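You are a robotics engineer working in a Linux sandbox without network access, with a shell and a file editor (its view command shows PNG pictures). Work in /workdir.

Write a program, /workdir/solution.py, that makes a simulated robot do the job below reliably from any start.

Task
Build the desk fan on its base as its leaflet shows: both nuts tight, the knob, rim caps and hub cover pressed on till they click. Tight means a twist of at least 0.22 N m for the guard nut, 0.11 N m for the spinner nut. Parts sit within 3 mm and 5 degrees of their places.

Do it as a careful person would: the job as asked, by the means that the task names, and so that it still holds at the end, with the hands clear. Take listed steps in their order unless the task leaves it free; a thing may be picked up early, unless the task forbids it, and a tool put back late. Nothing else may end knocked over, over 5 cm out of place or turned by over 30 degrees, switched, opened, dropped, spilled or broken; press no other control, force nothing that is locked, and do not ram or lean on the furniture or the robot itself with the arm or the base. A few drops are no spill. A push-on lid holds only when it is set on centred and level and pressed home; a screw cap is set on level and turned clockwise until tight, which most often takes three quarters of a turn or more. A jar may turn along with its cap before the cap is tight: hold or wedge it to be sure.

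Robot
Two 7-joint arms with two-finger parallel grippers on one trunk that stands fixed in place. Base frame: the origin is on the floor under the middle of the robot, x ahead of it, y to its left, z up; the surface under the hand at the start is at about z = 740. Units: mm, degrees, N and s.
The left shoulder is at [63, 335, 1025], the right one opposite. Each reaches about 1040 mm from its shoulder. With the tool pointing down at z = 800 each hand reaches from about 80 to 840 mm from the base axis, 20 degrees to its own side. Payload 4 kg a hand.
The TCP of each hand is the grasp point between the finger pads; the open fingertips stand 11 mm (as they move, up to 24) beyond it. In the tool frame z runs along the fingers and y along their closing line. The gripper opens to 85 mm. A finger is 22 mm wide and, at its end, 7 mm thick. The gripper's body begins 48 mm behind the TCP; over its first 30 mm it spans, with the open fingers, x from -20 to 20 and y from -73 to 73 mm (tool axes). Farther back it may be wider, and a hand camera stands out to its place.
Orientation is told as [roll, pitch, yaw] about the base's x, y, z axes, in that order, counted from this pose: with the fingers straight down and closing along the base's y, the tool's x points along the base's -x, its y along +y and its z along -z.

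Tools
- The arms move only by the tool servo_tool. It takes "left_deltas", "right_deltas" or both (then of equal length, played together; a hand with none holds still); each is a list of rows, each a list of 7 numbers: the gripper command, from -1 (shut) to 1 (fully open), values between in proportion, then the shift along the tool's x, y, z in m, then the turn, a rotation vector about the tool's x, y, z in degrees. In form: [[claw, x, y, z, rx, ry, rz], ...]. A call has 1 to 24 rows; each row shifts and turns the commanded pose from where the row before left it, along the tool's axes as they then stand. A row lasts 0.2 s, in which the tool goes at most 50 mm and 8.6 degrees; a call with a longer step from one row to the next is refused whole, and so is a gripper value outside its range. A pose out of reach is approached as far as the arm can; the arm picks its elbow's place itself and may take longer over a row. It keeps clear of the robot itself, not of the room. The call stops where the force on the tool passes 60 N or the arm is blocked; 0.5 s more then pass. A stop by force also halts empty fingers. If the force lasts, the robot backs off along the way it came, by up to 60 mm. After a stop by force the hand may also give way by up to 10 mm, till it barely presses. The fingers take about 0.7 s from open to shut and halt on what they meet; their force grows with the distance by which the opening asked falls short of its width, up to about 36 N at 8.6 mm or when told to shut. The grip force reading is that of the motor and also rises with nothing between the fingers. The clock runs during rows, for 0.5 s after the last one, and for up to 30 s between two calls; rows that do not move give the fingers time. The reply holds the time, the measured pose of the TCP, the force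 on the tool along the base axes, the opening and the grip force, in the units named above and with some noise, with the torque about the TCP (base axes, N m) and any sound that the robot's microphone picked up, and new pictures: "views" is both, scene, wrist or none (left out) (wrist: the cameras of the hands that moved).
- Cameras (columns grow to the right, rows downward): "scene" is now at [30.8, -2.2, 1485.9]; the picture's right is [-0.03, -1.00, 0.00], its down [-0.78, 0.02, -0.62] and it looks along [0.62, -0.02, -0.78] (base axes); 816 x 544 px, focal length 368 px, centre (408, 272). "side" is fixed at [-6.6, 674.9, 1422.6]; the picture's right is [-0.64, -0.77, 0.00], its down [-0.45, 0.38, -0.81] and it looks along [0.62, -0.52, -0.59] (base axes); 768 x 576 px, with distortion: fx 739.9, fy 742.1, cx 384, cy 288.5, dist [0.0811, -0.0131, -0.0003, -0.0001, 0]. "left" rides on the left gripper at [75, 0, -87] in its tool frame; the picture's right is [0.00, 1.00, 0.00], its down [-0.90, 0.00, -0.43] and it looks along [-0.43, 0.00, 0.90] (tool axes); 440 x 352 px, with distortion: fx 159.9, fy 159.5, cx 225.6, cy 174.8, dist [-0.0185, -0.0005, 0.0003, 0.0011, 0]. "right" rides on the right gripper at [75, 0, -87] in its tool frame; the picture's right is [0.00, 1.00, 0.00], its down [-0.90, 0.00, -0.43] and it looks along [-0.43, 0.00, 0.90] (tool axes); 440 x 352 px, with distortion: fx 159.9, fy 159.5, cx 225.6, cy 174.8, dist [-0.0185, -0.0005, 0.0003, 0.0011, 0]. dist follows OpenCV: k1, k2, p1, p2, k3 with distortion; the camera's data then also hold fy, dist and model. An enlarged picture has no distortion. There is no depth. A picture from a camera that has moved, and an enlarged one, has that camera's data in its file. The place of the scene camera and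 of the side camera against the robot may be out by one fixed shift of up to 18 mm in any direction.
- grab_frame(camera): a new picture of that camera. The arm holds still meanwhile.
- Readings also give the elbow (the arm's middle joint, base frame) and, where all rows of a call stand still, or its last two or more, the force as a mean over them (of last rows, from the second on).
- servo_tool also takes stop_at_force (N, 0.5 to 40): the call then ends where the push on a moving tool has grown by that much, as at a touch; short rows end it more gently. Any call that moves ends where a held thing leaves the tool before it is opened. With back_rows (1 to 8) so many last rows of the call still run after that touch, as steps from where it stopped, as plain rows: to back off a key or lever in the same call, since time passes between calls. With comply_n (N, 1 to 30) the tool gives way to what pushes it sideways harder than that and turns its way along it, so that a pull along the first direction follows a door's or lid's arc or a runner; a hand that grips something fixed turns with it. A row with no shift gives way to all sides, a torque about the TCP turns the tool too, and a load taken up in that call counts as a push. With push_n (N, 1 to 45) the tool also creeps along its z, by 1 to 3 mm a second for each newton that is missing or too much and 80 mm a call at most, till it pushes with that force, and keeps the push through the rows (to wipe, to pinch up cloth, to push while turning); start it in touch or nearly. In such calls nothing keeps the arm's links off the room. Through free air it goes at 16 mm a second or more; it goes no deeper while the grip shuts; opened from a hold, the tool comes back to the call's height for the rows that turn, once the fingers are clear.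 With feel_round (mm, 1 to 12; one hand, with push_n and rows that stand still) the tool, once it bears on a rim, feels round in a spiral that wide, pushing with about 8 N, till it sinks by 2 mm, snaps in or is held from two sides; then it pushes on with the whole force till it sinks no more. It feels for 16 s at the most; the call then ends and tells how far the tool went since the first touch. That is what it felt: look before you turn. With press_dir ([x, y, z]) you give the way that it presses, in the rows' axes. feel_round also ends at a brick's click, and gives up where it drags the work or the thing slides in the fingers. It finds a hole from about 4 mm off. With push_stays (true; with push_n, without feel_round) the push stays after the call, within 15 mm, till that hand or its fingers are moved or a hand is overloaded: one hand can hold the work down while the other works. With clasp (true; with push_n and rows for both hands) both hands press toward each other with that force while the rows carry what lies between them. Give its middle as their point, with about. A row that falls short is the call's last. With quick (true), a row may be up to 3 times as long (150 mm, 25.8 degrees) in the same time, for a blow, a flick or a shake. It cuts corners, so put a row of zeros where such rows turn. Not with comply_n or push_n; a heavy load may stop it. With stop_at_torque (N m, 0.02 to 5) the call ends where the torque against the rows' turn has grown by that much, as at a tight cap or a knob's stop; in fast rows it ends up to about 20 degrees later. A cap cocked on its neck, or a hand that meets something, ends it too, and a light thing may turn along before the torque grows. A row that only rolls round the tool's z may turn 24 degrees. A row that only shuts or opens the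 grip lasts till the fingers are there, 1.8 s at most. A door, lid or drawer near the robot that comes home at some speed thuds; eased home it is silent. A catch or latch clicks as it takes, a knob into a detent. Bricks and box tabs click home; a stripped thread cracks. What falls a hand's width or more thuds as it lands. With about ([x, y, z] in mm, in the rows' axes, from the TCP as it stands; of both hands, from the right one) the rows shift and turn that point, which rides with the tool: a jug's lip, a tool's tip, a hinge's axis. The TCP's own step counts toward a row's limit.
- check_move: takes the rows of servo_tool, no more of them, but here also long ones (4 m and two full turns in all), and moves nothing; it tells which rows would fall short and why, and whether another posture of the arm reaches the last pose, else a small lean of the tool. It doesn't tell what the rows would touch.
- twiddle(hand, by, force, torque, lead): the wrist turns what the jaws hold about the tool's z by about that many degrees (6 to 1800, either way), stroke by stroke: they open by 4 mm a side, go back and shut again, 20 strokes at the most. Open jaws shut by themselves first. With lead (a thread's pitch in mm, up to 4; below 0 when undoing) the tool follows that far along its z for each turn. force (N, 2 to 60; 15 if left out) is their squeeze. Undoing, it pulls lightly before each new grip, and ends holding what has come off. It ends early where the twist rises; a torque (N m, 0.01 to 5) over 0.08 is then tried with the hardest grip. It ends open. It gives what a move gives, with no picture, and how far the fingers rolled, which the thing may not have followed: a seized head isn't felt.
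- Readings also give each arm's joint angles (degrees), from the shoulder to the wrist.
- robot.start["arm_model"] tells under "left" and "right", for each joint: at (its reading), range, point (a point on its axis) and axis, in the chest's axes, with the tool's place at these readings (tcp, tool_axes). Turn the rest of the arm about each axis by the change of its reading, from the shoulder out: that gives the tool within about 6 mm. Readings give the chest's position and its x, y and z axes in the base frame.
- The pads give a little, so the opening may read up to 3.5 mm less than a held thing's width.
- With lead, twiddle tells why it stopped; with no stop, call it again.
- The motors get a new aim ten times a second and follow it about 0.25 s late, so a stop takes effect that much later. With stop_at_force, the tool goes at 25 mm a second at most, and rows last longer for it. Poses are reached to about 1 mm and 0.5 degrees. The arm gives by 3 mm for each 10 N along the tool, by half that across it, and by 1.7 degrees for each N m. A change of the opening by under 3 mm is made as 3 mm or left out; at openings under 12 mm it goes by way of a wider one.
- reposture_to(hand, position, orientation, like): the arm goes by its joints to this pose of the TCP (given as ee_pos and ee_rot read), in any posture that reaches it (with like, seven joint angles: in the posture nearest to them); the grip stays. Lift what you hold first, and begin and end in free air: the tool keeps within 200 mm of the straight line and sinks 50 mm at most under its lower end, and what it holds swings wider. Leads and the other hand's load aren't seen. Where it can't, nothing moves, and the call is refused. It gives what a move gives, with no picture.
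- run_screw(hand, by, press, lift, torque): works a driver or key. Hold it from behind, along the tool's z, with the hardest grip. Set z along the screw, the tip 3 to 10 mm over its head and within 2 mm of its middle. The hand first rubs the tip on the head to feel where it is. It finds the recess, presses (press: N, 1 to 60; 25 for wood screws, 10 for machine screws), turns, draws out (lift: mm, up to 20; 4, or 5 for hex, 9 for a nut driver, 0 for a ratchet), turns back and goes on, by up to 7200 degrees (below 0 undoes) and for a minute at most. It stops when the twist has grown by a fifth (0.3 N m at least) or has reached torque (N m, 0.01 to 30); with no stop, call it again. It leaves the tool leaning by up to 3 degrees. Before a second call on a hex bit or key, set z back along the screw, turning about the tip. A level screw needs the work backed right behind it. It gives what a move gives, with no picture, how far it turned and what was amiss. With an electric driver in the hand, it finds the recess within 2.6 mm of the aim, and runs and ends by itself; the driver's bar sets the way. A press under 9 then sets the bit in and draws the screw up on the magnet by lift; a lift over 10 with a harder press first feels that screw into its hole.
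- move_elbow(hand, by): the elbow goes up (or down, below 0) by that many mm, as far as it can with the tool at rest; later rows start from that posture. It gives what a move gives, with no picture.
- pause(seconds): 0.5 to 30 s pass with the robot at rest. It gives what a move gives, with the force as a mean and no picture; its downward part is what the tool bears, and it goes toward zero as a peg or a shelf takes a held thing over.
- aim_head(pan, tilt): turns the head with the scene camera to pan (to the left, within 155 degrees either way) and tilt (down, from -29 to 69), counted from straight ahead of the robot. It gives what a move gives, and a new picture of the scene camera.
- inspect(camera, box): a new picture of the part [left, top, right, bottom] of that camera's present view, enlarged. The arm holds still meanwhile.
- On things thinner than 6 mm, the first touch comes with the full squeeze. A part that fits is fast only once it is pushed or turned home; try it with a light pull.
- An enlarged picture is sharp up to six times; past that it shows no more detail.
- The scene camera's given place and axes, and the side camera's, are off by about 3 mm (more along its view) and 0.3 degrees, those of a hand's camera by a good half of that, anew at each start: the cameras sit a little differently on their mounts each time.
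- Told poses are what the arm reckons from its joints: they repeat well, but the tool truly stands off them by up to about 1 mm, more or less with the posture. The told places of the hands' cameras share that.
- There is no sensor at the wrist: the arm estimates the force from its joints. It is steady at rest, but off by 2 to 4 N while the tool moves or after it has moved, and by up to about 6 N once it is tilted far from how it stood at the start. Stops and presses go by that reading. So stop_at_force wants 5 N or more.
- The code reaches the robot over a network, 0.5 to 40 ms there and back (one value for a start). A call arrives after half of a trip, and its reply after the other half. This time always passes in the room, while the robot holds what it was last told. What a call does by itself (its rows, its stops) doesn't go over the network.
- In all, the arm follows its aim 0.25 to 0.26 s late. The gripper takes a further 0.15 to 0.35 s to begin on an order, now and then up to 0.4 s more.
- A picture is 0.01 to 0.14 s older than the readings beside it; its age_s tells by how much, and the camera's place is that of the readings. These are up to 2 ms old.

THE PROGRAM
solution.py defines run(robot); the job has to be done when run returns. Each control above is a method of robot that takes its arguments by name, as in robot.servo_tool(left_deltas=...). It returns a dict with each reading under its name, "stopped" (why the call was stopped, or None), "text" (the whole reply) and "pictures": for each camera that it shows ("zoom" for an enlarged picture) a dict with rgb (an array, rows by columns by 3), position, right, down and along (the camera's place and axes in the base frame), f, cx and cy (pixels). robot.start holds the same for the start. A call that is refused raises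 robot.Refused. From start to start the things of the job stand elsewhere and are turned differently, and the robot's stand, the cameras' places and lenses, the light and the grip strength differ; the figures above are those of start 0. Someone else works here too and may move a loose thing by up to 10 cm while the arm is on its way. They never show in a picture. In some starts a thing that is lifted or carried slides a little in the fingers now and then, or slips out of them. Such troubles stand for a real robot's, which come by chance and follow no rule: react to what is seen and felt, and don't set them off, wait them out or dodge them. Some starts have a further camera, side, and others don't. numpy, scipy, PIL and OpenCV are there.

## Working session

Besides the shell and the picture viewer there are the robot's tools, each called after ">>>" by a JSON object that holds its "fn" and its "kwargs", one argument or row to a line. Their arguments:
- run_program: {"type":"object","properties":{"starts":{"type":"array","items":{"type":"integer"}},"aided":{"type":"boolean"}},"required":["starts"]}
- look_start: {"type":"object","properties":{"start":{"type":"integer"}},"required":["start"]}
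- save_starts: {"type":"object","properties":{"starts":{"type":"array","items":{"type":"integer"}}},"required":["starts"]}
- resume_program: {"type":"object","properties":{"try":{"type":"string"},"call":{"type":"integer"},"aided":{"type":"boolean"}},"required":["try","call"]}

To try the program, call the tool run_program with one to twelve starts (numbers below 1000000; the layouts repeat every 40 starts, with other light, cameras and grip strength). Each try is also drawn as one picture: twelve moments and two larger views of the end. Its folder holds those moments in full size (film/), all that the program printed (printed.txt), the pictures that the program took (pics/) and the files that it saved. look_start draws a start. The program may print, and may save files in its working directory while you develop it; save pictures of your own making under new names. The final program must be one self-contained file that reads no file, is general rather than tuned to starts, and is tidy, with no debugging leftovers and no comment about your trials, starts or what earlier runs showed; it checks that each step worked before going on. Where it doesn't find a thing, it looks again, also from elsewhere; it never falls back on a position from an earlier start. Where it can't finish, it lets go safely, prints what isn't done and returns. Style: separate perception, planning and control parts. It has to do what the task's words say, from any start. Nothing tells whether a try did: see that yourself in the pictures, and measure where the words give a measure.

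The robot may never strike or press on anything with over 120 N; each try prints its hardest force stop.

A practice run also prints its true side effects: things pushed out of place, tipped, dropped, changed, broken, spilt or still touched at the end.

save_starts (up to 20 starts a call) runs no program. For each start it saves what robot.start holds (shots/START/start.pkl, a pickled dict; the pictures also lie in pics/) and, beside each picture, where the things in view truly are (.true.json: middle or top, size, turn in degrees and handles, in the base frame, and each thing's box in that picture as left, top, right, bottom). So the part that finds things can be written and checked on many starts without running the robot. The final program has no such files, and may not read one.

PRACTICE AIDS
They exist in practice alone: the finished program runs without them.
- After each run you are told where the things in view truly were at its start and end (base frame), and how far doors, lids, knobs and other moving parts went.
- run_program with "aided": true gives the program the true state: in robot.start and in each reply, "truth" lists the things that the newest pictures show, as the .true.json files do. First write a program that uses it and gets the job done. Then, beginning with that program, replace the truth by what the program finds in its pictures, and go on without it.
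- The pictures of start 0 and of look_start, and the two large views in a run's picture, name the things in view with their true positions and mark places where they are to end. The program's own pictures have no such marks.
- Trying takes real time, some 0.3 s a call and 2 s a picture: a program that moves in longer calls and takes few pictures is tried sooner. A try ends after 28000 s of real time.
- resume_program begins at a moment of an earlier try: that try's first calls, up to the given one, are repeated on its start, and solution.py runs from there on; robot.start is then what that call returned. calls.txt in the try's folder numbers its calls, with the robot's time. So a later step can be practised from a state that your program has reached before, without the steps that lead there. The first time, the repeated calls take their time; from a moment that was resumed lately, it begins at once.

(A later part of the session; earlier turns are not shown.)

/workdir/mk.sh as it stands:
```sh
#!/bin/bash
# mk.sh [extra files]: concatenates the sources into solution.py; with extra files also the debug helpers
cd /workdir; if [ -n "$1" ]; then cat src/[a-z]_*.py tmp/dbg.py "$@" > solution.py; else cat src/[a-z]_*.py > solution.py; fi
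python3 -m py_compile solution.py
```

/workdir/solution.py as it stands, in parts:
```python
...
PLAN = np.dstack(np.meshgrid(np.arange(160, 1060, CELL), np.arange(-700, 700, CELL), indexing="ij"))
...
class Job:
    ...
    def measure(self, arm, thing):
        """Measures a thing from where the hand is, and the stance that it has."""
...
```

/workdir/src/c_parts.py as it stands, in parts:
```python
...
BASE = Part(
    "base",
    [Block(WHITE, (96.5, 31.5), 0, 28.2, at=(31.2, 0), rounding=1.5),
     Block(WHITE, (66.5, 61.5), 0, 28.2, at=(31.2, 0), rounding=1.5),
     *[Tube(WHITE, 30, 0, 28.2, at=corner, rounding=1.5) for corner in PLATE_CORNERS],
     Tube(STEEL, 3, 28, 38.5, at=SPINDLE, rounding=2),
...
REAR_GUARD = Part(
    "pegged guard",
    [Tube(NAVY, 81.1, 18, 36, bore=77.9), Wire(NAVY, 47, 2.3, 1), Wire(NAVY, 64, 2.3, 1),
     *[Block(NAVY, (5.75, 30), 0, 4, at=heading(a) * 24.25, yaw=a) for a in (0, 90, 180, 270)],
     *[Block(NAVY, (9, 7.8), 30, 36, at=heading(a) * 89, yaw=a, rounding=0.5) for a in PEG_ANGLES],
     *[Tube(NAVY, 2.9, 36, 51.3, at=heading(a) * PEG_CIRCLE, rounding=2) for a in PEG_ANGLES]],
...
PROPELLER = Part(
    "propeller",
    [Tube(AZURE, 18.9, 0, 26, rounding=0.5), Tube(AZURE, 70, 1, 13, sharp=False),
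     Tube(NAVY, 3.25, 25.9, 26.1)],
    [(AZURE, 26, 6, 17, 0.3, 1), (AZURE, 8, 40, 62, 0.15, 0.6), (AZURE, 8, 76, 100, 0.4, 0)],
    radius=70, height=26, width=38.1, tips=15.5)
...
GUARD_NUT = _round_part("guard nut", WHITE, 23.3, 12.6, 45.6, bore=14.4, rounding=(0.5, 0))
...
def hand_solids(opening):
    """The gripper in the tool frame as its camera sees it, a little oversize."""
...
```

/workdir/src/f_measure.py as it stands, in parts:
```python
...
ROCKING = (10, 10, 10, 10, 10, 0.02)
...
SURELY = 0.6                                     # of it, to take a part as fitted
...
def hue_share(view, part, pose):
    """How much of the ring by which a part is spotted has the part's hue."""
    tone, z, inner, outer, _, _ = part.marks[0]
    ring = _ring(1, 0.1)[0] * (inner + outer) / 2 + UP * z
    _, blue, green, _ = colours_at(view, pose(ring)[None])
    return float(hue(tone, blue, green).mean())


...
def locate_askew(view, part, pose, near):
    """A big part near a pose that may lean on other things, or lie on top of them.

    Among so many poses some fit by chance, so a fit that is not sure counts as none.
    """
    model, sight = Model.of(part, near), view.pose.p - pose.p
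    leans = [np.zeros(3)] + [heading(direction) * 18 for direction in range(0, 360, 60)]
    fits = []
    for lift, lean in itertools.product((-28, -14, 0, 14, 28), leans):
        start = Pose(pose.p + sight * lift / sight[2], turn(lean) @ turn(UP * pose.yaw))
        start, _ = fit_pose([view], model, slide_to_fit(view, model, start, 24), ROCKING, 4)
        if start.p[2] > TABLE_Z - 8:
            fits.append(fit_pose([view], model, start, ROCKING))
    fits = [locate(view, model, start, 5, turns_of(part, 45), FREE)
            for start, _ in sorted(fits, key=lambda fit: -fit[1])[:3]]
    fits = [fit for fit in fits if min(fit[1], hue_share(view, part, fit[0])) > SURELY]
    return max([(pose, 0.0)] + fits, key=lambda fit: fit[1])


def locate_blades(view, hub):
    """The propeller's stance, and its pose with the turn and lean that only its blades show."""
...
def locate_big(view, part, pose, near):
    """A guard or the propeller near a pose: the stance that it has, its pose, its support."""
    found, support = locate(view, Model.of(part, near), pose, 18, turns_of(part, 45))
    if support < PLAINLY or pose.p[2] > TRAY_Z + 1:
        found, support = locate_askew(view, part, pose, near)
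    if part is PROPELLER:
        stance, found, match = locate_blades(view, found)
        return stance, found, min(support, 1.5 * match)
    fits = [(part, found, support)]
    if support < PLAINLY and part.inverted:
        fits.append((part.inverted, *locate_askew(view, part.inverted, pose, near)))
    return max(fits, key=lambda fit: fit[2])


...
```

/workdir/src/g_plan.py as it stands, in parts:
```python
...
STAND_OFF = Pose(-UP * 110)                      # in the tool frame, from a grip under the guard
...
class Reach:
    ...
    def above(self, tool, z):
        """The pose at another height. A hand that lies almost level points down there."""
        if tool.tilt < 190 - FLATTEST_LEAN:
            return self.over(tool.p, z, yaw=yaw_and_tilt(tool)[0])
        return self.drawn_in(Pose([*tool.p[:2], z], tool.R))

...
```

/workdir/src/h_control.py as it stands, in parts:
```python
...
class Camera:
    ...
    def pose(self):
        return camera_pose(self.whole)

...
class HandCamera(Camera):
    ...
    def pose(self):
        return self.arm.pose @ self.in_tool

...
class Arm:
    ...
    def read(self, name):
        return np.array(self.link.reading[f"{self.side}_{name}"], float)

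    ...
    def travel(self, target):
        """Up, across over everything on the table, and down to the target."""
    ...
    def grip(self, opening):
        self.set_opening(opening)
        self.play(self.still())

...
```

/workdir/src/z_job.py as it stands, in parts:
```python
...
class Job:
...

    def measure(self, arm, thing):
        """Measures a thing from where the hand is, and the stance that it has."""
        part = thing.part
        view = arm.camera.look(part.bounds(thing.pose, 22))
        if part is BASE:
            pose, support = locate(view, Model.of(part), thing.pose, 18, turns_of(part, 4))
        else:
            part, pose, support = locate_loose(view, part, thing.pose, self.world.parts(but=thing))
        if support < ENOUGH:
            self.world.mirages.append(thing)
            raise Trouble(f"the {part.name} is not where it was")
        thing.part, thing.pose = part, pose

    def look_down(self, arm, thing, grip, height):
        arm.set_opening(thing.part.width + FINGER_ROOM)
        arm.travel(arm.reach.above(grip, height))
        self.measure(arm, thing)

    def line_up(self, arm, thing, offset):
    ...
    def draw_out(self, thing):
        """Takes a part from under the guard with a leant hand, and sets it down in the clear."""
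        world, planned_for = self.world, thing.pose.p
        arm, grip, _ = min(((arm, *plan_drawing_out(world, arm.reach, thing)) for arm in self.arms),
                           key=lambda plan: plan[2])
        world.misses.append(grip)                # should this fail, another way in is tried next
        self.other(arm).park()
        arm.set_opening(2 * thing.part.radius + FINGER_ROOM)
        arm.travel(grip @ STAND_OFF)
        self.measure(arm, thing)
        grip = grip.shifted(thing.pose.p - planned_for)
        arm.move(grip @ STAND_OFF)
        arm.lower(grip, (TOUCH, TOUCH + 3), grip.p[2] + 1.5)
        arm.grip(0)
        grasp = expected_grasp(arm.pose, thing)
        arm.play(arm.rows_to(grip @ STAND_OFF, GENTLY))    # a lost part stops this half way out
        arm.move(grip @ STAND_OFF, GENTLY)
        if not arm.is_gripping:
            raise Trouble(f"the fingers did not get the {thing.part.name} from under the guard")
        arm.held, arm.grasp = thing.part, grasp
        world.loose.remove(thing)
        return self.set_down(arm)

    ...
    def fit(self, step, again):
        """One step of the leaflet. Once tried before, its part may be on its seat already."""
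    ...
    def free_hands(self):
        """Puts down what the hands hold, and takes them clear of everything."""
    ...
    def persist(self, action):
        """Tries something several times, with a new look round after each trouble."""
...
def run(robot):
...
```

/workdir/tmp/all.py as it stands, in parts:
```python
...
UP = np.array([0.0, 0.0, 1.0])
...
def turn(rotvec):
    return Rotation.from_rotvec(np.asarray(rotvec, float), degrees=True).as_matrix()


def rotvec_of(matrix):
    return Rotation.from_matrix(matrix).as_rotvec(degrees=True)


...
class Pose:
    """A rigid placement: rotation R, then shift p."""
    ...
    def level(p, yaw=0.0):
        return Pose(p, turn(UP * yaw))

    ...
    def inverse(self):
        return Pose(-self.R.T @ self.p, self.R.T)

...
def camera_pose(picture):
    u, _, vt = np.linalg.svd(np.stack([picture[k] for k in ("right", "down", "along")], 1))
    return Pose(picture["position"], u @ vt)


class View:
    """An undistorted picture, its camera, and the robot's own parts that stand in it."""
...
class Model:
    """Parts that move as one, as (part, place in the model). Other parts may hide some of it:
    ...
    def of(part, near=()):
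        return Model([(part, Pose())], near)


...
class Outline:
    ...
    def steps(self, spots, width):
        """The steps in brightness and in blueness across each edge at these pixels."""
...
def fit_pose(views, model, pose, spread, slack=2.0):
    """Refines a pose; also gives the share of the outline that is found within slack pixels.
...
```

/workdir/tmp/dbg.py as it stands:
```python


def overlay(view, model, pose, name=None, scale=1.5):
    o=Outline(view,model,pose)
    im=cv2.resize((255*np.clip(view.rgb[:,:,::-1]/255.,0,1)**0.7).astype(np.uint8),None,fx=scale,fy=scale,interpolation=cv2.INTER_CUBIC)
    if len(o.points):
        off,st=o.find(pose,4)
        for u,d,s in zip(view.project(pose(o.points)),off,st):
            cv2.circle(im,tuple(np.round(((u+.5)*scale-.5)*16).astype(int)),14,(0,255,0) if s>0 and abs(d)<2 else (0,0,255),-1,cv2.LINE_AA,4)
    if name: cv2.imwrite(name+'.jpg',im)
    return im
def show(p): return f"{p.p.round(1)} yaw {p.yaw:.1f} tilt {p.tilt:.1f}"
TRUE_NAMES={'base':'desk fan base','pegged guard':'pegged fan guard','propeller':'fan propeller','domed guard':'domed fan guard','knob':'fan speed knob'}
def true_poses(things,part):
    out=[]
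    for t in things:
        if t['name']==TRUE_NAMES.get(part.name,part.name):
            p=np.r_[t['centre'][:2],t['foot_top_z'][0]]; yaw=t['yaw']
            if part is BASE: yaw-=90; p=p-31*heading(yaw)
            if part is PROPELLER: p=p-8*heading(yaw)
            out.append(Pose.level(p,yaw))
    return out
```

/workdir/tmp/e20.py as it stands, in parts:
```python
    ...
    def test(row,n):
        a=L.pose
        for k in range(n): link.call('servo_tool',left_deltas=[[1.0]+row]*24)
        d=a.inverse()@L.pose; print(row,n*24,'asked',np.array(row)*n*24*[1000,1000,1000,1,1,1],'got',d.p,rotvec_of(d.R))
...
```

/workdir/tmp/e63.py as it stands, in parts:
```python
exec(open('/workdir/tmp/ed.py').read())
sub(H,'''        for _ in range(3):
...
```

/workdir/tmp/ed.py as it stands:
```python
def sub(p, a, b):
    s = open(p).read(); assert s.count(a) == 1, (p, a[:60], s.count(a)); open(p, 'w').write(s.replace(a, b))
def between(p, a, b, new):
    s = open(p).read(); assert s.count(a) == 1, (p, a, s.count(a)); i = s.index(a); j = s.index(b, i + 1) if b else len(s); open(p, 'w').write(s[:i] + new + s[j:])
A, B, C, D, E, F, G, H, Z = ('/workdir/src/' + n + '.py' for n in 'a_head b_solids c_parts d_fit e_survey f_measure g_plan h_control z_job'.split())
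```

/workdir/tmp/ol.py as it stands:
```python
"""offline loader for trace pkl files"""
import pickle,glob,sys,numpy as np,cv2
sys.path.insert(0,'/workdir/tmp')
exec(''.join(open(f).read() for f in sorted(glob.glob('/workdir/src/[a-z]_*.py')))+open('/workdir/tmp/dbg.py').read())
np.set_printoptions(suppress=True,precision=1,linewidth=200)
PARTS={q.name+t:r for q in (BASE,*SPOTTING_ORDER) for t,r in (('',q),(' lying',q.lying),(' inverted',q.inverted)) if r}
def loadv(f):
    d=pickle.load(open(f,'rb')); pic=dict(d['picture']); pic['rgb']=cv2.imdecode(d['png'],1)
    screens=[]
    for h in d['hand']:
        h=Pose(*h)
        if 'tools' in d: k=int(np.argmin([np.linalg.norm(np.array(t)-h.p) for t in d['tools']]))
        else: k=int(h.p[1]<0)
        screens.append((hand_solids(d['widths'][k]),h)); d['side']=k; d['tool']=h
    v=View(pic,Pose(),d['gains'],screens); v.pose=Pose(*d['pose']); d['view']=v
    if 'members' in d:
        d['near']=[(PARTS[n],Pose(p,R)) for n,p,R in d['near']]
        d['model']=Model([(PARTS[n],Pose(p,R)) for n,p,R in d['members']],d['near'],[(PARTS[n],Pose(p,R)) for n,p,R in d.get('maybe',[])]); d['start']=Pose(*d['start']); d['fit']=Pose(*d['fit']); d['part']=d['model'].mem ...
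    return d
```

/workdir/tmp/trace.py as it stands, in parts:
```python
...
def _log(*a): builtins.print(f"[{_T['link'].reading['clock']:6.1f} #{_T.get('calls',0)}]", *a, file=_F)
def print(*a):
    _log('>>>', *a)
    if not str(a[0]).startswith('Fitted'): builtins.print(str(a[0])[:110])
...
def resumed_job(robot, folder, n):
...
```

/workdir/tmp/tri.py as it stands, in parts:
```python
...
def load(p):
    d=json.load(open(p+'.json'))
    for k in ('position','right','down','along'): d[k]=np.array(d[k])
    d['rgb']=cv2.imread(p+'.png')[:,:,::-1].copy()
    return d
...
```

```bash
cd /workdir && cat > tmp/pl.py <<'E'
"""loader for the pictures of a plain run"""
exec(open('/workdir/tmp/ol.py').read())
import json,time
IN_TOOL=Pose((75,0,-87),np.array([[0,1,0],[-0.9,0,-0.43],[-0.43,0,0.9]]).T/[1,np.hypot(.9,.43),np.hypot(.9,.43)])
def loadp(folder,n,opening=49,gains=(1,1,1),kind='zoom'):
    pic=json.load(open(f'{folder}/pics/{n:03d}_{kind}.json')); pic['rgb']=cv2.imread(f'{folder}/pics/{n:03d}_{kind}.png')[...,::-1].copy()
    tool=camera_pose(pic)@IN_TOOL.inverse()
    return View(pic,Pose(),gains,[(hand_solids(opening),tool)])
def tile(ims,out,n=4,size=400):
    o=[]
    for im in ims:
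        h,w=im.shape[:2]; s=size/max(h,w); im=cv2.resize(im,(int(w*s),int(h*s)),interpolation=cv2.INTER_AREA)
        c=np.zeros((int(size*.8),size,3),np.uint8); c[:im.shape[0],:im.shape[1]]=im[:c.shape[0]]; o.append(c)
    while len(o)%n: o.append(o[0]*0)
    cv2.imwrite(out,np.vstack([np.hstack(o[i:i+n]) for i in range(0,len(o),n)]))
E
cat > tmp/q1.py <<'E'
exec(open('/workdir/tmp/pl.py').read())
R='runs/075_start380'
fan=Pose.level((435.3,-95,740),-4)
near=[(BASE,fan),(REAR_GUARD,fan@Pose.level((0,0,100.2),0)),(GUARD_NUT,fan@Pose(UP*104.2))]
v1,v2=loadp(R,357,85),loadp(R,360,49)
print(v1.pose.p,v2.pose.p, v1.rgb.shape)
m=Model.of(PROPELLER,near)
best=[]
for z in (885,893,900):
  for x,y in ((428,-105),(425,-110),(432,-110)):
    for t in ((20,0,0),(25,-5,0)):
        p,s=fit_pose([v1,v2],m,Pose((x,y,z),turn(t)),ROCKING,4); p,s=fit_pose([v1,v2],m,p,ROCKING); best.append((s,p))
s,true=max(best,key=lambda b:b[0]); print('two views',show(true),rotvec_of(true.R),s)
ims=[]
for v in (v1,v2):
    ims.append(overlay(v,m,true))
    for dz in (-30,-15,0):
        sight=v.pose.p-true.p; st=Pose.level(true.p+sight*dz/sight[2],0)
        p,s=locate_askew(v,PROPELLER,st,near); stance,q,match=locate_blades(v,p)
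        print(dz,'askew',show(p),round(s,2),'blades',stance.fallen,show(q),round(match,2), 'hue %.2f'%hue_share(v,PROPELLER,p))
    ims.append(overlay(v,m,p))
    stance,q,match=locate_blades(v,true); print('from true',stance.fallen,show(q),match)
tile(ims,'tmp/s.png')
E
python3 tmp/q1.py
```

```text
[ 491.3  -49.7 1101.7] [ 420.2  -33.3 1071.6] (351, 440, 3)
two views [ 431.5 -102.4  894.7] yaw -0.9 tilt 19.5 [19.5  0.4 -1. ] 0.6842105263157895
-30 askew [ 431.2 -102.5  894.3] yaw 0.8 tilt 19.5 0.91 blades False [ 431.2 -102.5  894.3] yaw 37.1 tilt 19.5 0.6 hue 1.00
-15 askew [ 431.4 -102.4  894.5] yaw -1.9 tilt 19.6 0.91 blades False [ 431.4 -102.4  894.5] yaw 38.2 tilt 19.6 0.57 hue 1.00
0 askew [ 431.3 -102.5  894.4] yaw -1.4 tilt 19.5 0.91 blades False [ 431.3 -102.5  894.4] yaw 36.8 tilt 19.5 0.6 hue 1.00
from true False [ 431.5 -102.4  894.7] yaw 37.4 tilt 19.5 0.5868394374847412
-30 askew [ 431.5 -107.7  894.1] yaw -2.7 tilt 19.5 0.65 blades False [ 431.5 -107.7  894.1] yaw 37.4 tilt 19.5 0.8 hue 1.00
-15 askew [ 431.5 -107.7  894. ] yaw -2.6 tilt 19.6 0.65 blades False [ 431.5 -107.7  894. ] yaw 37.4 tilt 19.6 0.79 hue 1.00
0 askew [ 431.4 -107.8  894.1] yaw -2.6 tilt 19.4 0.65 blades False [ 431.4 -107.8  894.1] yaw 37.4 tilt 19.4 0.81 hue 1.00
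from true True [431.6 -99.9 895.8] yaw 36.1 tilt 25.5 0.3108640229701996
```

View /workdir/tmp/s.png

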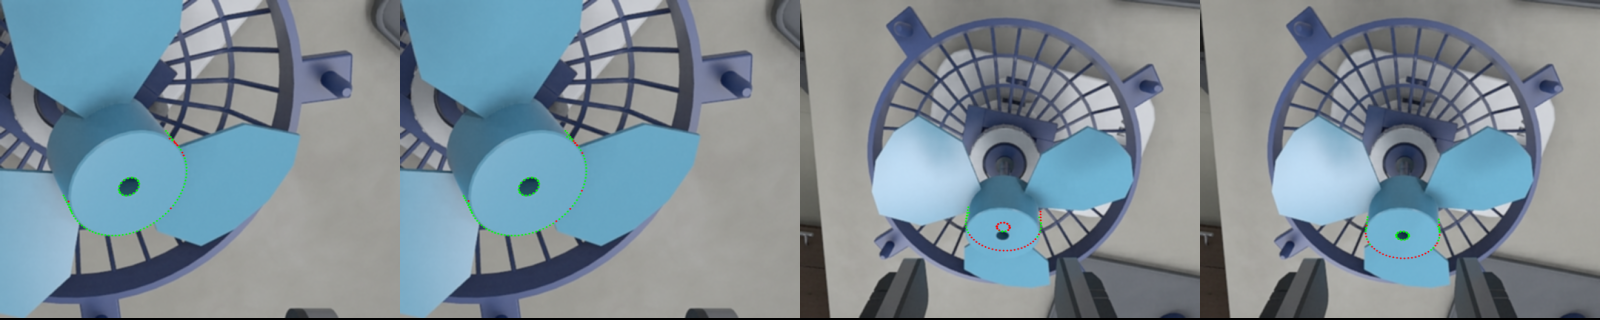

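```bash
cd /workdir
grep -l "353" tmp/*.py | tr '\n' ' '; echo; diff <(sed -n '/^def run(robot)/,$p' runs/066_start353/solution.py | tail -45) /dev/null | cut -c3-200 | tail -45; ls runs/0[5-7]*/o*_locate_loose_propeller*.pkl | wc -l
```

```text
tmp/u1.py 

# ---- resumed test: parts under the guard (development only)
_wrap_method(Job, 'draw_out'); _wrap_method(Job, 'search')
_wrap_method(Job, 'look_for', lambda s, r, arm, part: _log('   look_for', arm.side, arm.pose.p, r and (_nm(r.part), show(r.pose))))
def resumed_job(robot, fan, done):
    st = pickle.load(open('/workdir/shots/33/start.pkl', 'rb'))
    start = dict(st); start.update({k: v for k, v in robot.start.items() if k != 'pictures'})
    start['pictures'] = {c: robot.grab_frame(camera=c)['pictures'][c] for c in ('left', 'right', 'scene')}
    class R:
        def __getattr__(s, k): return start if k == 'start' else getattr(robot, k)
    job = Job(R()); w = job.world; _T['link'] = job.link
    for arm in job.arms: arm.set_opening(arm.opening)
    w.fan = fan
    for step in LEAFLET[:done]: w.built.append((step.part, w.fan.inverse() @ w.seat(step, step.home)))
    job.steps = job.steps[done:]
    view = job.overview(); close = job.head.look(w.fan_bounds(25))
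    seen, s = locate(close, job.fan_model(), fan, 25); _log('head', show(seen), s)
    job.head.mount = job.head.mount.shifted((fan.p - seen.p) @ close.told.R)
    view = job.head.view(view.picture); w.table = Table(view); job.surveyed = True
    for arm in job.arms: job.balance_colours(arm)
    job.spot_loose(view)
    return job
def place_under(job, thing, local, yaw, lying):
    """carry a cap under the guard with the planned leant pose"""
    w = job.world; goal = Thing(thing.part.upright, w.fan @ Pose.level(local, 0))
    arm, grip, _ = min(((a, *plan_drawing_out(w, a.reach, goal)) for a in job.arms), key=lambda p: p[2])
    job.other(arm).park(); job.take(arm, thing); w.loose.remove(thing); arm.rise(step=GENTLY)
    arm.travel(grip.shifted(UP * 3) @ STAND_OFF); arm.lower(grip.shifted(UP * 1) @ Pose(-UP * 9), (7, 10), grip.p[2] + 8); arm.let_go(thing.part)
    arm.move(grip.shifted(UP * 3) @ STAND_OFF, GENTLY); arm.park()
def run(robot):
    job = resumed_job(robot, Pose.level((484, -45, 740), 180), 9); w = job.world
    def recover(again):
        thing = job.loose_part(RIM_CAP, True)
        print(f'found {_nm(thing.part)} at {w.fan.inverse()(thing.pose.p).round()} sheltered {w.is_sheltered(thing)}')
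        arm = job.fetch(thing, job.steps[0]); return job.set_down(arm)
    try:
        thing = job.persist(recover); print('RECOVERED')
        for local in PLACES:
            place_under(job, thing, local, 0, True); job.survey()
            thing = job.persist(recover); print('RECOVERED')
        while job.steps:
            job.persist(lambda again: job.fit(job.steps[0], again)); job.steps.pop(0)
        job.free_hands()
    except Exception: _log(traceback.format_exc()); print('FAILED')
PLACES = []
269
```

```bash
cd /workdir && cat > tmp/e64.py <<'E'
exec(open('/workdir/tmp/ed.py').read())
sub(F,'''    Among so many poses some fit by chance, so a fit that is not sure counts as none.
    """
''','''    Among so many poses some fit by chance, so a fit that is not sure counts as none.
    Less will do for the propeller's hub, whose edge may not show against its blades.
    """
''')
sub(F,'''    fits = [fit for fit in fits if min(fit[1], hue_share(view, part, fit[0])) > SURELY]
''','''    least = SURELY / 2 if part is PROPELLER else SURELY
    fits = [fit for fit in fits if fit[1] > least and hue_share(view, part, fit[0]) > SURELY]
''')
sub(F,'''        return stance, found, min(support, 1.5 * match)
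''','''        return stance, found, min(1.5 * match, support + match / 4)
''')
sub(Z,'''    def measure(self, arm, thing):
        """Measures a thing from where the hand is, and the stance that it has."""
''','''    def measure(self, arm, thing, grip):
        """Measures a thing and its stance, on the way to a grip."""
''')
sub(Z,'''            self.world.mirages.append(thing)
''','''            self.world.mirages.append(thing)
            self.world.misses.append(grip)       # the next look is from another side
''')
sub(Z,'''        arm.travel(arm.reach.above(grip, height))
        self.measure(arm, thing)
''','''        arm.travel(arm.reach.above(grip, height))
        self.measure(arm, thing, grip)
''')
sub(Z,'''        arm.travel(grip @ STAND_OFF)
        self.measure(arm, thing)
''','''        arm.travel(grip @ STAND_OFF)
        self.measure(arm, thing, grip)
''')
E
python3 tmp/e64.py && cat > tmp/q2.py <<'E'
exec(open('/workdir/tmp/ol.py').read())
import os,time
for f in sorted(glob.glob('runs/0[5-7]*/o*_locate_loose_propeller*.pkl')):
    t=os.path.dirname(f)+'/trace.txt'; key=os.path.basename(f)[:-4]
    line=[l for l in open(t) if key in l]
    try: d=loadv(f)
    except Exception as e: continue
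    if d['support']>0.62 or not line: continue
    st,pose,s=locate_big(d['view'],PROPELLER,d['start'],d['near'])
    tp=true_poses(d['truth'] or [],PROPELLER)
    print(f[5:21],'was %.2f now %.2f'%(d['support'],s),'inv' if st.fallen else 'up ','tilt %2.0f'%pose.tilt,'err',tp and (pose.p-tp[0].p).round(0),line[0].split('TRUETILT')[-1][:4] if 'TRUETILT' in line[0] else '',flush=True)
E
timeout 560 python3 tmp/q2.py | head -70
```

```text
054_start0/o034_ was 0.10 now 0.13 inv tilt 76 err [  2. -64. -48.]  15 
054_start0/o035_ was 0.42 now 1.16 up  tilt 15 err [-2. -3. 21.]  15 
054_start0/o036_ was 0.52 now 0.02 inv tilt  0 err [ -93.  -57. -102.]  15 
054_start0/o037_ was 0.21 now 0.00 inv tilt  0 err [-111.  -56. -102.]  15 
054_start0/o043_ was 0.10 now 0.11 inv tilt 87 err [  17.  -66. -104.]  15 
054_start0/o044_ was 0.36 now 1.18 up  tilt 15 err [-2. -2. 21.]  15 
054_start0/o045_ was 0.28 now 0.02 up  tilt 12 err [ -96.  -50. -101.]  15 
054_start0/o046_ was 0.15 now 0.11 up  tilt 59 err [  26. -126.  -79.]  15 
054_start0/o047_ was 0.21 now 0.11 up  tilt 43 err [ 24. -85. -29.]  15 
054_start0/o048_ was 0.39 now 1.21 up  tilt 15 err [-2. -4. 20.]  15 
054_start0/o049_ was 0.48 now 1.07 up  tilt 14 err [ 1. -2. 17.]  15 
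054_start0/o050_ was 0.08 now 0.02 inv tilt 12 err [ -93. -122. -101.]  15 
054_start0/o051_ was 0.04 now 0.02 up  tilt  6 err [ -97. -120. -102.]  15 
054_start0/o052_ was 0.57 now 0.71 up  tilt 16 err [-2. -3. 19.]  15 
054_start0/o053_ was 0.43 now 1.12 up  tilt 15 err [-3. -2. 20.]  15 
054_start0/o059_ was 0.10 now 0.13 up  tilt 90 err [  20.  -65. -110.]  15 
054_start0/o060_ was 0.38 now 1.18 up  tilt 16 err [-2. -3. 21.]  15 
054_start0/o061_ was 0.12 now 0.02 up  tilt 12 err [ -96.  -50. -101.]  15 
054_start0/o062_ was 0.15 now 0.10 up  tilt 61 err [  47. -146. -115.]  15 
054_start0/o063_ was 0.21 now 0.14 up  tilt 45 err [  43. -102.  -66.]  15 
054_start0/o064_ was 0.39 now 1.22 up  tilt 15 err [-2. -3. 20.]  15 
054_start0/o065_ was 0.52 now 1.07 up  tilt 14 err [ 1. -2. 17.]  15 
054_start0/o066_ was 0.47 now 0.01 up  tilt  0 err [38. 52. -1.]  15 
054_start0/o072_ was 0.10 now 0.12 inv tilt 84 err [   2.  -75. -101.]  15 
054_start0/o073_ was 0.35 now 1.16 up  tilt 15 err [-2. -3. 21.]  15 
054_start0/o074_ was 0.41 now 0.02 up  tilt 12 err [ -96.  -50. -101.]  15 
054_start0/o075_ was 0.12 now 0.11 up  tilt 60 err [  25. -106.  -55.]  15 
054_start0/o076_ was 0.11 now 0.16 up  tilt 44 err [  43. -103.  -68.]  15 
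054_start0/o077_ was 0.46 now 1.21 up  tilt 16 err [-2. -3. 20.]  15 
054_start0/o078_ was 0.49 now 1.07 up  tilt 15 err [ 0. -3. 19.]  15 
054_start0/o079_ was 0.42 now 0.01 up  tilt  0 err [38. 52. -1.]  15 
055_start0/o033_ was 0.00 now 0.00 up  tilt  0 err [ 103.  -60. -104.]  15 
055_start0/o038_ was 0.00 now 0.00 inv tilt  0 err [ 117.  -56. -104.]  15 
055_start0/o043_ was 0.00 now 0.15 inv tilt 76 err [ 30. -54. -69.]  15 
055_start0/o044_ was 0.00 now 0.04 up  tilt  6 err [  -1.   29. -104.]  15 
055_start0/o046_ was 0.00 now 0.08 up  tilt 28 err [-75. -12. -71.]  15 
055_start0/o051_ was 0.00 now 0.15 inv tilt 76 err [ 30. -54. -68.]  15 
055_start0/o052_ was 0.00 now 0.04 up  tilt  6 err [   1.   29. -104.]  15 
055_start0/o053_ was 0.00 now 0.07 up  tilt 24 err [-80. -16. -85.]  15 
055_start0/o065_ was 0.00 now 0.00 up  tilt  0 err [ 106.  -13. -119.]  14 
055_start0/o070_ was 0.00 now 0.00 up  tilt  0 err [  68.  -39. -119.]  14 
055_start0/o075_ was 0.00 now 0.01 inv tilt  0 err [ -96.   67. -119.]  14 
055_start0/o076_ was 0.00 now 0.01 up  tilt  0 err [  70.   23. -119.]  14 
055_start0/o077_ was 0.00 now 0.03 up  tilt  0 err [ -18.  -43. -119.]  14 
055_start18/o035 was 0.00 now 0.02 up  tilt  0 err [ -77.  -48. -123.] 
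055_start18/o036 was 0.00 now 0.04 inv tilt  0 err [ -21.   14. -123.] 
058_start33/o033 was 0.00 now 0.07 inv tilt 60 err [  24.  -86. -116.]  9 c
058_start33/o034 was 0.00 now 0.02 up  tilt  0 err [ -89.  -39. -117.]  9 c
058_start33/o035 was 0.00 now 0.01 up  tilt  0 err [  47.   15. -117.]  9 c
058_start33/o036 was 0.00 now 0.03 inv tilt 12 err [  -4.  -96. -116.]  9 c
058_start33/o086 was 0.00 now 0.04 inv tilt  0 err [ -43.  -80. -123.] 
058_start33/o087 was 0.00 now 0.03 inv tilt  0 err [ -35.   32. -123.] 
058_start33/o088 was 0.00 now 0.03 up  tilt  0 err [  -7.  -22. -123.] 
058_start33/o103 was 0.00 now 0.03 up  tilt  0 err [ -93.  -21. -123.] 
058_start33/o104 was 0.00 now 0.03 inv tilt  0 err [ -43.  -75. -123.] 
058_start33/o105 was 0.00 now 0.01 inv tilt  0 err [ -63.   31. -123.] 
058_start33/o108 was 0.00 now 0.03 inv tilt 40 err [-11.  -7.   3.] 
058_start33/o114 was 0.00 now 0.03 up  tilt  0 err [ -91.  -21. -123.] 
058_start33/o115 was 0.00 now 0.03 inv tilt  0 err [ -43.  -75. -123.] 
058_start33/o116 was 0.00 now 0.01 up  tilt  0 err [  43.   37. -123.] 
```

```bash
cd /workdir && python3 - <<'E'
s=open('tmp/u1.py').read()
i=s.index('def resumed_job'); j=s.index('def place_under')
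open('tmp/u2.py','w').write('\n'+s[i:j]+'''def run(robot):
    job = resumed_job(robot, Pose.level((435.3, -95, 740), -4), 3)
    try:
        job.persist(lambda again: job.fit(job.steps[0], True)); print(f"Fitted the {job.steps.pop(0).part.name}.")
        job.free_hands()
    except Exception: _log(traceback.format_exc()); print('FAILED')
''')
E
./mk.sh tmp/trace.py tmp/u2.py
```

```text
Traceback (most recent call last):
  File "<stdin>", line 2, in <module>
ValueError: substring not found
cat: tmp/u2.py: No such file or directory
```

>>> {"fn": "resume_program", "kwargs": {
  "try": "075_start380",
  "call": 194,
  "aided": true
}}

```text
start 380: the program crashed; ended at 417 s after 0 calls; force stops 0; side effects: none; picture: runs/076_start380/film.png
truly, at the start (base frame, mm): desk fan base middle [660.0, -67.0, 818.0], turned 86.0 degrees; pegged fan guard middle [668.0, 140.0, 770.0], turned -87.0 degrees; fan propeller middle [489.0, -353.0, 755.0], turned 158.0 degrees; domed fan guard middle [674.0, -453.0, 767.0], turned -168.0 degrees; guard nut middle [715.0, 283.0, 750.0], turned -87.0 degrees; spinner nut middle [645.0, 279.0, 751.0], turned -87.0 degrees; rim cap middle [531.0, 218.0, 751.0], turned -87.0 degrees; rim cap middle [534.0, 168.0, 751.0], turned -87.0 degrees; rim cap middle [537.0, 118.0, 751.0], turned -87.0 degrees; rim cap middle [539.0, 68.0, 751.0], turned -87.0 degrees; hub cover middle [677.0, -306.0, 752.0], turned -171.0 degrees; fan speed knob middle [533.0, 403.0, 748.0], turned -164.0 degrees; fan nuts tray middle [636.0, 178.0, 745.0], turned -87.0 degrees
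truly, at the end (base frame, mm): desk fan base middle [466.0, -97.0, 818.0], turned 86.0 degrees; pegged fan guard middle [435.0, -95.0, 866.0], turned -94.0 degrees; fan propeller middle [429.0, -107.0, 907.0], turned 161.0 degrees; domed fan guard middle [674.0, -453.0, 767.0], turned -168.0 degrees; guard nut middle [436.0, -95.0, 851.0], turned -125.0 degrees; spinner nut middle [645.0, 279.0, 751.0], turned -87.0 degrees; rim cap middle [531.0, 218.0, 751.0], turned -87.0 degrees; rim cap middle [534.0, 168.0, 751.0], turned -87.0 degrees; rim cap middle [537.0, 118.0, 751.0], turned -87.0 degrees; rim cap middle [539.0, 68.0, 751.0], turned -87.0 degrees; hub cover middle [677.0, -306.0, 752.0], turned -171.0 degrees; fan speed knob middle [540.0, -102.0, 776.0], turned 135.0 degrees; stock card middle [140.0, -717.0, 851.0], turned -176.0 degrees; fan blade tray middle [658.0, -397.0, 745.0], turned -94.0 degrees
Traceback (most recent call last):
  File "solution.py", line 2401, in run
    job = Job(robot)
  File "solution.py", line 1831, in __init__
    self.arms = [Arm(self.link, side) for side in ("left", "right")]
                 ~~~^^^^^^^^^^^^^^^^^
  File "solution.py", line 1595, in __init__
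    self.camera = HandCamera(link, self)
                  ~~~~~~~~~~^^^^^^^^^^^^
  File "solution.py", line 1574, in __init__
    super().__init__(link, arm.side)
    ~~~~~~~~~~~~~~~~^^^^^^^^^^^^^^^^
  File "solution.py", line 1537, in __init__
    self.whole = link.robot.start["pictures"][name]
                 ~~~~~~~~~~~~~~~~~~~~~~~~~~~~^^^^^^
KeyError: 'left'
```

```bash
cd /workdir && cut -c1-190 runs/076_start380/trace.txt | head -60; ./mk.sh
```

```text
(no output)
```

```bash
cd /workdir && python3 - <<'E'
s=open('runs/066_start353/solution.py').read()
i=s.rindex('def resumed_job'); j=s.rindex('def place_under')
open('tmp/u2.py','w').write('\n'+s[i:j]+'''def run(robot):
    job = resumed_job(robot, Pose.level((435.3, -95, 740), -4), 3)
    try:
        job.persist(lambda again: job.fit(job.steps[0], True)); print(f"Fitted the {job.steps.pop(0).part.name}.")
        job.free_hands()
    except Exception: _log(traceback.format_exc()); print('FAILED')
''')
E
./mk.sh tmp/trace.py tmp/u2.py && tail -8 solution.py | cut -c1-120 && ls shots/33/start.pkl
```

```text
    job.spot_loose(view)
    return job
def run(robot):
    job = resumed_job(robot, Pose.level((435.3, -95, 740), -4), 3)
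    try:
        job.persist(lambda again: job.fit(job.steps[0], True)); print(f"Fitted the {job.steps.pop(0).part.name}.")
        job.free_hands()
    except Exception: _log(traceback.format_exc()); print('FAILED')
shots/33/start.pkl
```

>>> {"fn": "resume_program", "kwargs": {
  "try": "075_start380",
  "call": 194,
  "aided": true
}}

```text
start 380: the program ran to its end; ended at 517 s after 73 calls; force stops 0; side effects: none; picture: runs/077_start380/film.png
truly, at the start (base frame, mm): desk fan base middle [660.0, -67.0, 818.0], turned 86.0 degrees; pegged fan guard middle [668.0, 140.0, 770.0], turned -87.0 degrees; fan propeller middle [489.0, -353.0, 755.0], turned 158.0 degrees; domed fan guard middle [674.0, -453.0, 767.0], turned -168.0 degrees; guard nut middle [715.0, 283.0, 750.0], turned -87.0 degrees; spinner nut middle [645.0, 279.0, 751.0], turned -87.0 degrees; rim cap middle [531.0, 218.0, 751.0], turned -87.0 degrees; rim cap middle [534.0, 168.0, 751.0], turned -87.0 degrees; rim cap middle [537.0, 118.0, 751.0], turned -87.0 degrees; rim cap middle [539.0, 68.0, 751.0], turned -87.0 degrees; hub cover middle [677.0, -306.0, 752.0], turned -171.0 degrees; fan speed knob middle [533.0, 403.0, 748.0], turned -164.0 degrees; fan nuts tray middle [636.0, 178.0, 745.0], turned -87.0 degrees
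truly, at the end (base frame, mm): desk fan base middle [466.0, -97.0, 818.0], turned 86.0 degrees; pegged fan guard middle [435.0, -95.0, 866.0], turned -94.0 degrees; fan propeller middle [441.0, -100.0, 874.0], turned -40.0 degrees; domed fan guard middle [674.0, -453.0, 767.0], turned -168.0 degrees; guard nut middle [436.0, -95.0, 851.0], turned -125.0 degrees; spinner nut middle [645.0, 279.0, 751.0], turned -87.0 degrees; rim cap middle [531.0, 218.0, 751.0], turned -87.0 degrees; rim cap middle [534.0, 168.0, 751.0], turned -87.0 degrees; rim cap middle [537.0, 118.0, 751.0], turned -87.0 degrees; rim cap middle [539.0, 68.0, 751.0], turned -87.0 degrees; hub cover middle [677.0, -306.0, 752.0], turned -171.0 degrees; fan speed knob middle [540.0, -102.0, 776.0], turned 135.0 degrees; stock card middle [140.0, -717.0, 851.0], turned -176.0 degrees; fan blade tray middle [658.0, -397.0, 745.0], turned -94.0 degrees
Trouble: the propeller is not where it was.
```

```bash
cd /workdir && cut -c1-190 runs/077_start380/trace.txt | head -60; ./mk.sh
```

```text
[ 418.3 #3]    o001_locate_base [434.8 -95.8 740. ] yaw -4.1 tilt 0.0 s 0.81 moved [-0.5 -0.8  0. ] err [-0.2 -1.   0. ] yaw -0.1 cpu 0.2
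[ 418.3 #3] head [434.8 -95.8 740. ] yaw -4.1 tilt 0.0 0.8109854604200323
[ 418.3 #5]    loose [('domed guard', [676.0, -458.0]), ('hub cover', [678.0, -308.0]), ('spinner nut', [648.0, 278.0]), ('rim cap', [538.0, 68.0]), ('rim cap', [536.0, 118.0]), ('rim cap', 
[ 418.3 #5]    true  [('fan prope', [429.0, -107.0, 907.0], 19)]
[ 423.3 #7]    (move repeated) right [435.3 -95.  985. ] [-0.1 -0.5  0.6] [ 15.  23. -24.  91.  10.  68.  -8.]
[ 423.3 #8]    o002_locate_base [429.4 -92.3 740. ] yaw -3.7 tilt 0.0 s 0.90 moved [-5.9  2.7 -0. ] err [-5.7  2.5 -0. ] yaw 0.3 cpu 0.2
[ 424.5 #10]    o003_locate_base [429.1 -92.6 740. ] yaw -3.7 tilt 0.0 s 0.90 moved [-0.2 -0.3 -0. ] err [-5.9  2.3 -0. ] yaw 0.3 cpu 0.2
[ 424.5 #10]    o004_locate_seated_propeller [429.  -91.1 861. ] yaw -3.7 tilt 0.0 s 0.42 moved [-0.1  1.5 -0. ] err [-7.6 18.5 -6. ] TRUETILT 19 cpu 0.0
[ 424.5 #10] search 
[ 425.8 #13]    o005_locate_loose_propeller [ 299.  -134.8  762.6] yaw -46.0 tilt 3.5 s 0.17 moved [  1.  -16.8  22.6] err [-137.6  -25.2 -104.4] TRUETILT 19 cpu 1.0
[ 425.8 #14]    o006_locate_loose_propeller [442. -96. 740.] yaw -32.0 tilt 0.0 s 0.02 moved [0. 0. 0.] err [   5.4   13.6 -127. ] TRUETILT 19 cpu 0.4
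[ 425.8 #15]    o007_locate_loose_propeller_inverted [ 408. -194.  740.] yaw -8.0 tilt 0.0 s 0.02 moved [0. 0. 0.] err [ -21.  -87. -127.] TRUETILT 19 yaw -49.0 cpu 0.9
[ 425.8 #16]    o008_locate_loose_propeller [ 430.1 -103.4  892.8] yaw 38.3 tilt 19.2 s 1.21 moved [12.1  4.6 16.6] err [-6.4  6.2 25.8] TRUETILT 19 cpu 1.3
[ 425.8 #16]    look_for ('propeller', array([ 430.1, -103.4,  892.8]))
[ 425.8 #16] take right propeller 
[ 433.1 #18]    o009_locate_loose_propeller [ 434.4 -136.2  916.8] yaw -2.2 tilt 69.2 s 0.11 moved [  4.3 -32.8  24. ] err [ -2.2 -26.6  49.8] TRUETILT 19 cpu 1.2
[ 433.1 #18] >>> Trouble: the propeller is not where it was.
[ 433.1 #18]    STATE 18
[ 433.1 #18] free_hands
[ 439.8 #21] survey
[ 440.8 #24]    o010_locate_base [434.8 -94.8 740. ] yaw -3.9 tilt 0.0 s 0.70 moved [ 5.7 -2.2  0. ] err [-0.2  0.1 -0. ] yaw 0.1 cpu 0.2
[ 440.8 #24]    loose [('domed guard', [676.0, -458.0]), ('hub cover', [678.0, -308.0]), ('spinner nut', [648.0, 278.0]), ('rim cap', [538.0, 68.0]), ('rim cap', [536.0, 118.0]), ('rim cap',
[ 440.8 #24]    true  [('fan prope', [429.0, -107.0, 907.0], 19)]
[ 444.8 #26]    o011_locate_base [429.2 -92.3 740. ] yaw -3.7 tilt 0.0 s 0.89 moved [-5.6  2.4 -0. ] err [-5.8  2.5 -0. ] yaw 0.3 cpu 0.2
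[ 446.0 #28]    o012_locate_base [429.4 -92.1 740. ] yaw -3.7 tilt 0.0 s 0.88 moved [ 0.1  0.3 -0. ] err [-5.7  2.8 -0. ] yaw 0.3 cpu 0.2
[ 446.0 #28]    o013_locate_seated_propeller [429.3 -90.3 861.3] yaw -3.7 tilt 0.0 s 0.43 moved [-0.1  1.7  0.3] err [-7.3 19.3 -5.7] TRUETILT 19 cpu 0.0
[ 446.0 #28] search 
[ 447.7 #31]    o014_locate_loose_propeller_inverted [ 310.1 -132.6  775.8] yaw 52.1 tilt 6.2 s 0.18 moved [ 12.1 -14.6  35.8] err [-118.9  -25.6  -91.2] TRUETILT 19 yaw 11.1 cpu 0.9
[ 447.7 #32]    o015_locate_loose_propeller [442. -98. 740.] yaw -32.0 tilt 0.0 s 0.02 moved [0. 0. 0.] err [   5.4   11.6 -127. ] TRUETILT 19 cpu 0.4
[ 447.7 #33]    o016_locate_loose_propeller [ 406. -194.  740.] yaw -12.0 tilt 0.0 s 0.02 moved [0. 0. 0.] err [ -30.6  -84.4 -127. ] TRUETILT 19 cpu 0.9
[ 447.7 #34]    o017_locate_loose_propeller [ 430.5 -102.9  893.7] yaw 38.3 tilt 19.6 s 1.21 moved [12.5  5.1 17.5] err [-6.1  6.7 26.7] TRUETILT 19 cpu 1.2
[ 447.7 #34]    look_for ('propeller', array([ 430.5, -102.9,  893.7]))
[ 447.7 #34] take right propeller 
[ 456.2 #36]    o018_locate_loose_propeller [ 438.8 -101.7  891.7] yaw 38.7 tilt 18.4 s 1.21 moved [ 8.3  1.2 -2. ] err [ 2.2  7.9 24.7] TRUETILT 19 cpu 1.2
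[ 458.9 #38]    o019_locate_loose_propeller [ 439.6 -101.7  892.6] yaw 37.2 tilt 17.7 s 1.02 moved [ 0.8 -0.   0.8] err [ 3.   7.9 25.6] TRUETILT 19 cpu 1.2
[ 463.4 #40]    lowered right touch False at [ 0.2 -0.  -0.3] F [-0.2  0.7 -0.6] foot 
[ 464.7 #41]    gripped [ 440.4 -106.9  930.3] [ 0.1  0.2 98.6] w 38.3 wrist -115 grasp [-5.4 -0.  37.7]
[ 466.5 #42] set_down right
[ 478.3 #45]    servo_tool right touch  | p [ 398.3 -305.9  775.6] F [ 1.2 -0.5 -1.4] w 38.0
[ 478.3 #45]    lowered right touch True at [ 0.9 -0.1  4. ] F [ 1.2 -0.5 -1.4] foot [ 400.8 -300.1   -2. ]
[ 480.9 #47]    set down as propeller [ 400. -300.  740.] [  -0.1   17.6 -114.1] [-30.  28. -23. 131. -19.  20.  93.]
[ 480.9 #47] take right propeller 
[ 485.2 #50]    o020_locate_loose_propeller [ 399.  -291.7  740. ] yaw -53.8 tilt 0.0 s 1.22 moved [-1.   8.3 -0. ] err [-4.4  4.8 -0. ] cpu 0.1
[ 488.8 #52]    o021_locate_loose_propeller [ 399.2 -292.   740. ] yaw -55.1 tilt 0.0 s 1.22 moved [ 0.2 -0.4 -0. ] err [-4.2  4.4 -0. ] cpu 0.1
[ 493.6 #54]    lowered right touch False at [-0.2 -0.5 -0.5] F [ 0.7 -0.1  0.5] foot 
[ 495.4 #55]    gripped [ 398.9 -292.5  778.2] [  -0.1    0.  -173.5] w 38.0 wrist -14 grasp [ 0.4 -0.  38.2]
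[ 497.3 #56] put_on right propeller
[ 500.5 #59]    o022_locate_base [429.4 -91.7 740. ] yaw -3.8 tilt 0.0 s 0.97 moved [0.  0.3 0. ] err [-5.7  3.1 -0. ] yaw 0.2 cpu 0.2
[ 500.5 #60]    o023_locate_held_propeller [ 445.2 -190.8  945.7] yaw -151.1 tilt 0.2 s 0.84 moved [-2.   3.9 -0. ] err [-5.4  3.3  0.7] cpu 0.0
[ 500.5 #60]       free [-2.8 -1.4 -2.6] tilt 2.5 s 0.84
[ 508.2 #63]    servo_tool right touch  | p [431.6 -95.9 899.2] F [-0.4  0.3  0.7] w 38.0
[ 508.2 #63]    lowered right touch True at [0.9 0.1 3. ] F [-0.4  0.3  0.7] foot [430.2 -91.9 121. ]
[ 512.2 #67]    o024_locate_base [429.7 -91.8 740. ] yaw -3.7 tilt 0.0 s 0.98 moved [ 0.3 -0.1 -0. ] err [-5.4  3.  -0. ] yaw 0.3 cpu 0.2
[ 512.2 #67]    o025_locate_seated_propeller [429.6 -91.9 860.6] yaw -3.7 tilt 0.0 s 0.96 moved [-0.  -0.1 -0.4] err [-5.2  3.  -0.4] cpu 0.0
[ 512.2 #67] >>> Fitted the propeller.
[ 512.2 #67]    STATE 67
[ 512.2 #67] free_hands
```

```bash
cd /workdir && cp -r src bak/src_077 && cp solution.py bak/solution_077.py; cat tmp/inject.py tmp/salt.py; grep -h "held thing left\|has left the fingers" runs/0{50,51,62,63,64,65,73,75}_*/printed.txt | cut -c1-70 | sort | uniq -c
```

```text
# ---- emulated slips (development only)
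_I = dict(rows=None, done=set(), rng=None, chance=0.3)
_take0 = Job.take
def _take(self, arm, thing, *a):
    _take0(self, arm, thing, *a)
    if _I['rng'] is None: _I['rng'] = np.random.default_rng(int(abs(self.link.robot.start['left_ee_pos'][0]) * 10) + SALT)
    key = (len(self.steps), thing.part is BASE); _I['rows'] = None
    if key not in _I['done'] and thing.part is not BASE:
        _I['done'].add(key); u, n = _I['rng'].random(), int(_I['rng'].integers(4, 34))
        if u < {GUARD_NUT: 0.9, SPINNER: 0.7, HUB_COVER: 0.6, KNOB: 0.4}.get(thing.part.upright, 0.05): _I['rows'] = n
Job.take = _take
_play1 = Arm.play
def _play2(self, rows, **o):
    if not self.held or _I['rows'] is None or o: return _play1(self, rows, **o)
    if len(rows) <= _I['rows']:
        _I['rows'] -= len(rows); return _play1(self, rows, **o)
    n, _I['rows'] = _I['rows'], None
    rows = [list(r) for r in rows[:n + 3]]
    for r in rows[n:]: r[0] = min(1.0, (self.held.width + 16) / 42.5 - 1)
    _play1(self, rows + [[rows[-1][0], 0, 0, 0, 0, 0, 0]] * 2 + self.still(2))
    print(f'DROPPED {self.held.name} at {self.pose.p.round()}')
    return 'the held thing left the tool (emulated)'
Arm.play = _play2
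_wrap_method(Job, 'turn_over', lambda s, r, a, b: print('turned over', b.held.name))
SALT = 31
      1 Trouble: the domed guard has left the fingers.
      1 Trouble: the hub cover has left the fingers.
      1 Trouble: the left arm was stopped: stopped in row 12 (left hand): the 
      1 Trouble: the left arm was stopped: stopped in row 15 (left hand): the 
      1 Trouble: the left arm was stopped: stopped in row 3 (left hand): the h
      1 Trouble: the left arm was stopped: stopped in row 6 (left hand): the h
      2 Trouble: the left arm was stopped: stopped in row 8 (left hand): the h
      1 Trouble: the right arm was stopped: stopped in row 16 (right hand): th
      2 Trouble: the right arm was stopped: stopped in row 4 (right hand): the
      1 Trouble: the right arm was stopped: stopped in row 5 (right hand): the
      2 Trouble: the right arm was stopped: stopped in row 6 (right hand): the
```

```bash
cd /workdir && sed -i 's/if u < {GUARD_NUT: 0.9, SPINNER: 0.7, HUB_COVER: 0.6, KNOB: 0.4}.get(thing.part.upright, 0.05)/if u < {REAR_GUARD: 0.5, PROPELLER: 0.8, DOME: 0.6, RIM_CAP: 0.15}.get(thing.part.upright, 0.2)/; s/integers(4, 34)/integers(10, 40)/' tmp/inject.py && echo "SALT = 47" > tmp/salt.py && ./mk.sh tmp/trace.py tmp/inject.py tmp/salt.py; df -h /workdir | tail -1
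```

```text
/dev/vda        252G   14G   68G  17% /
```

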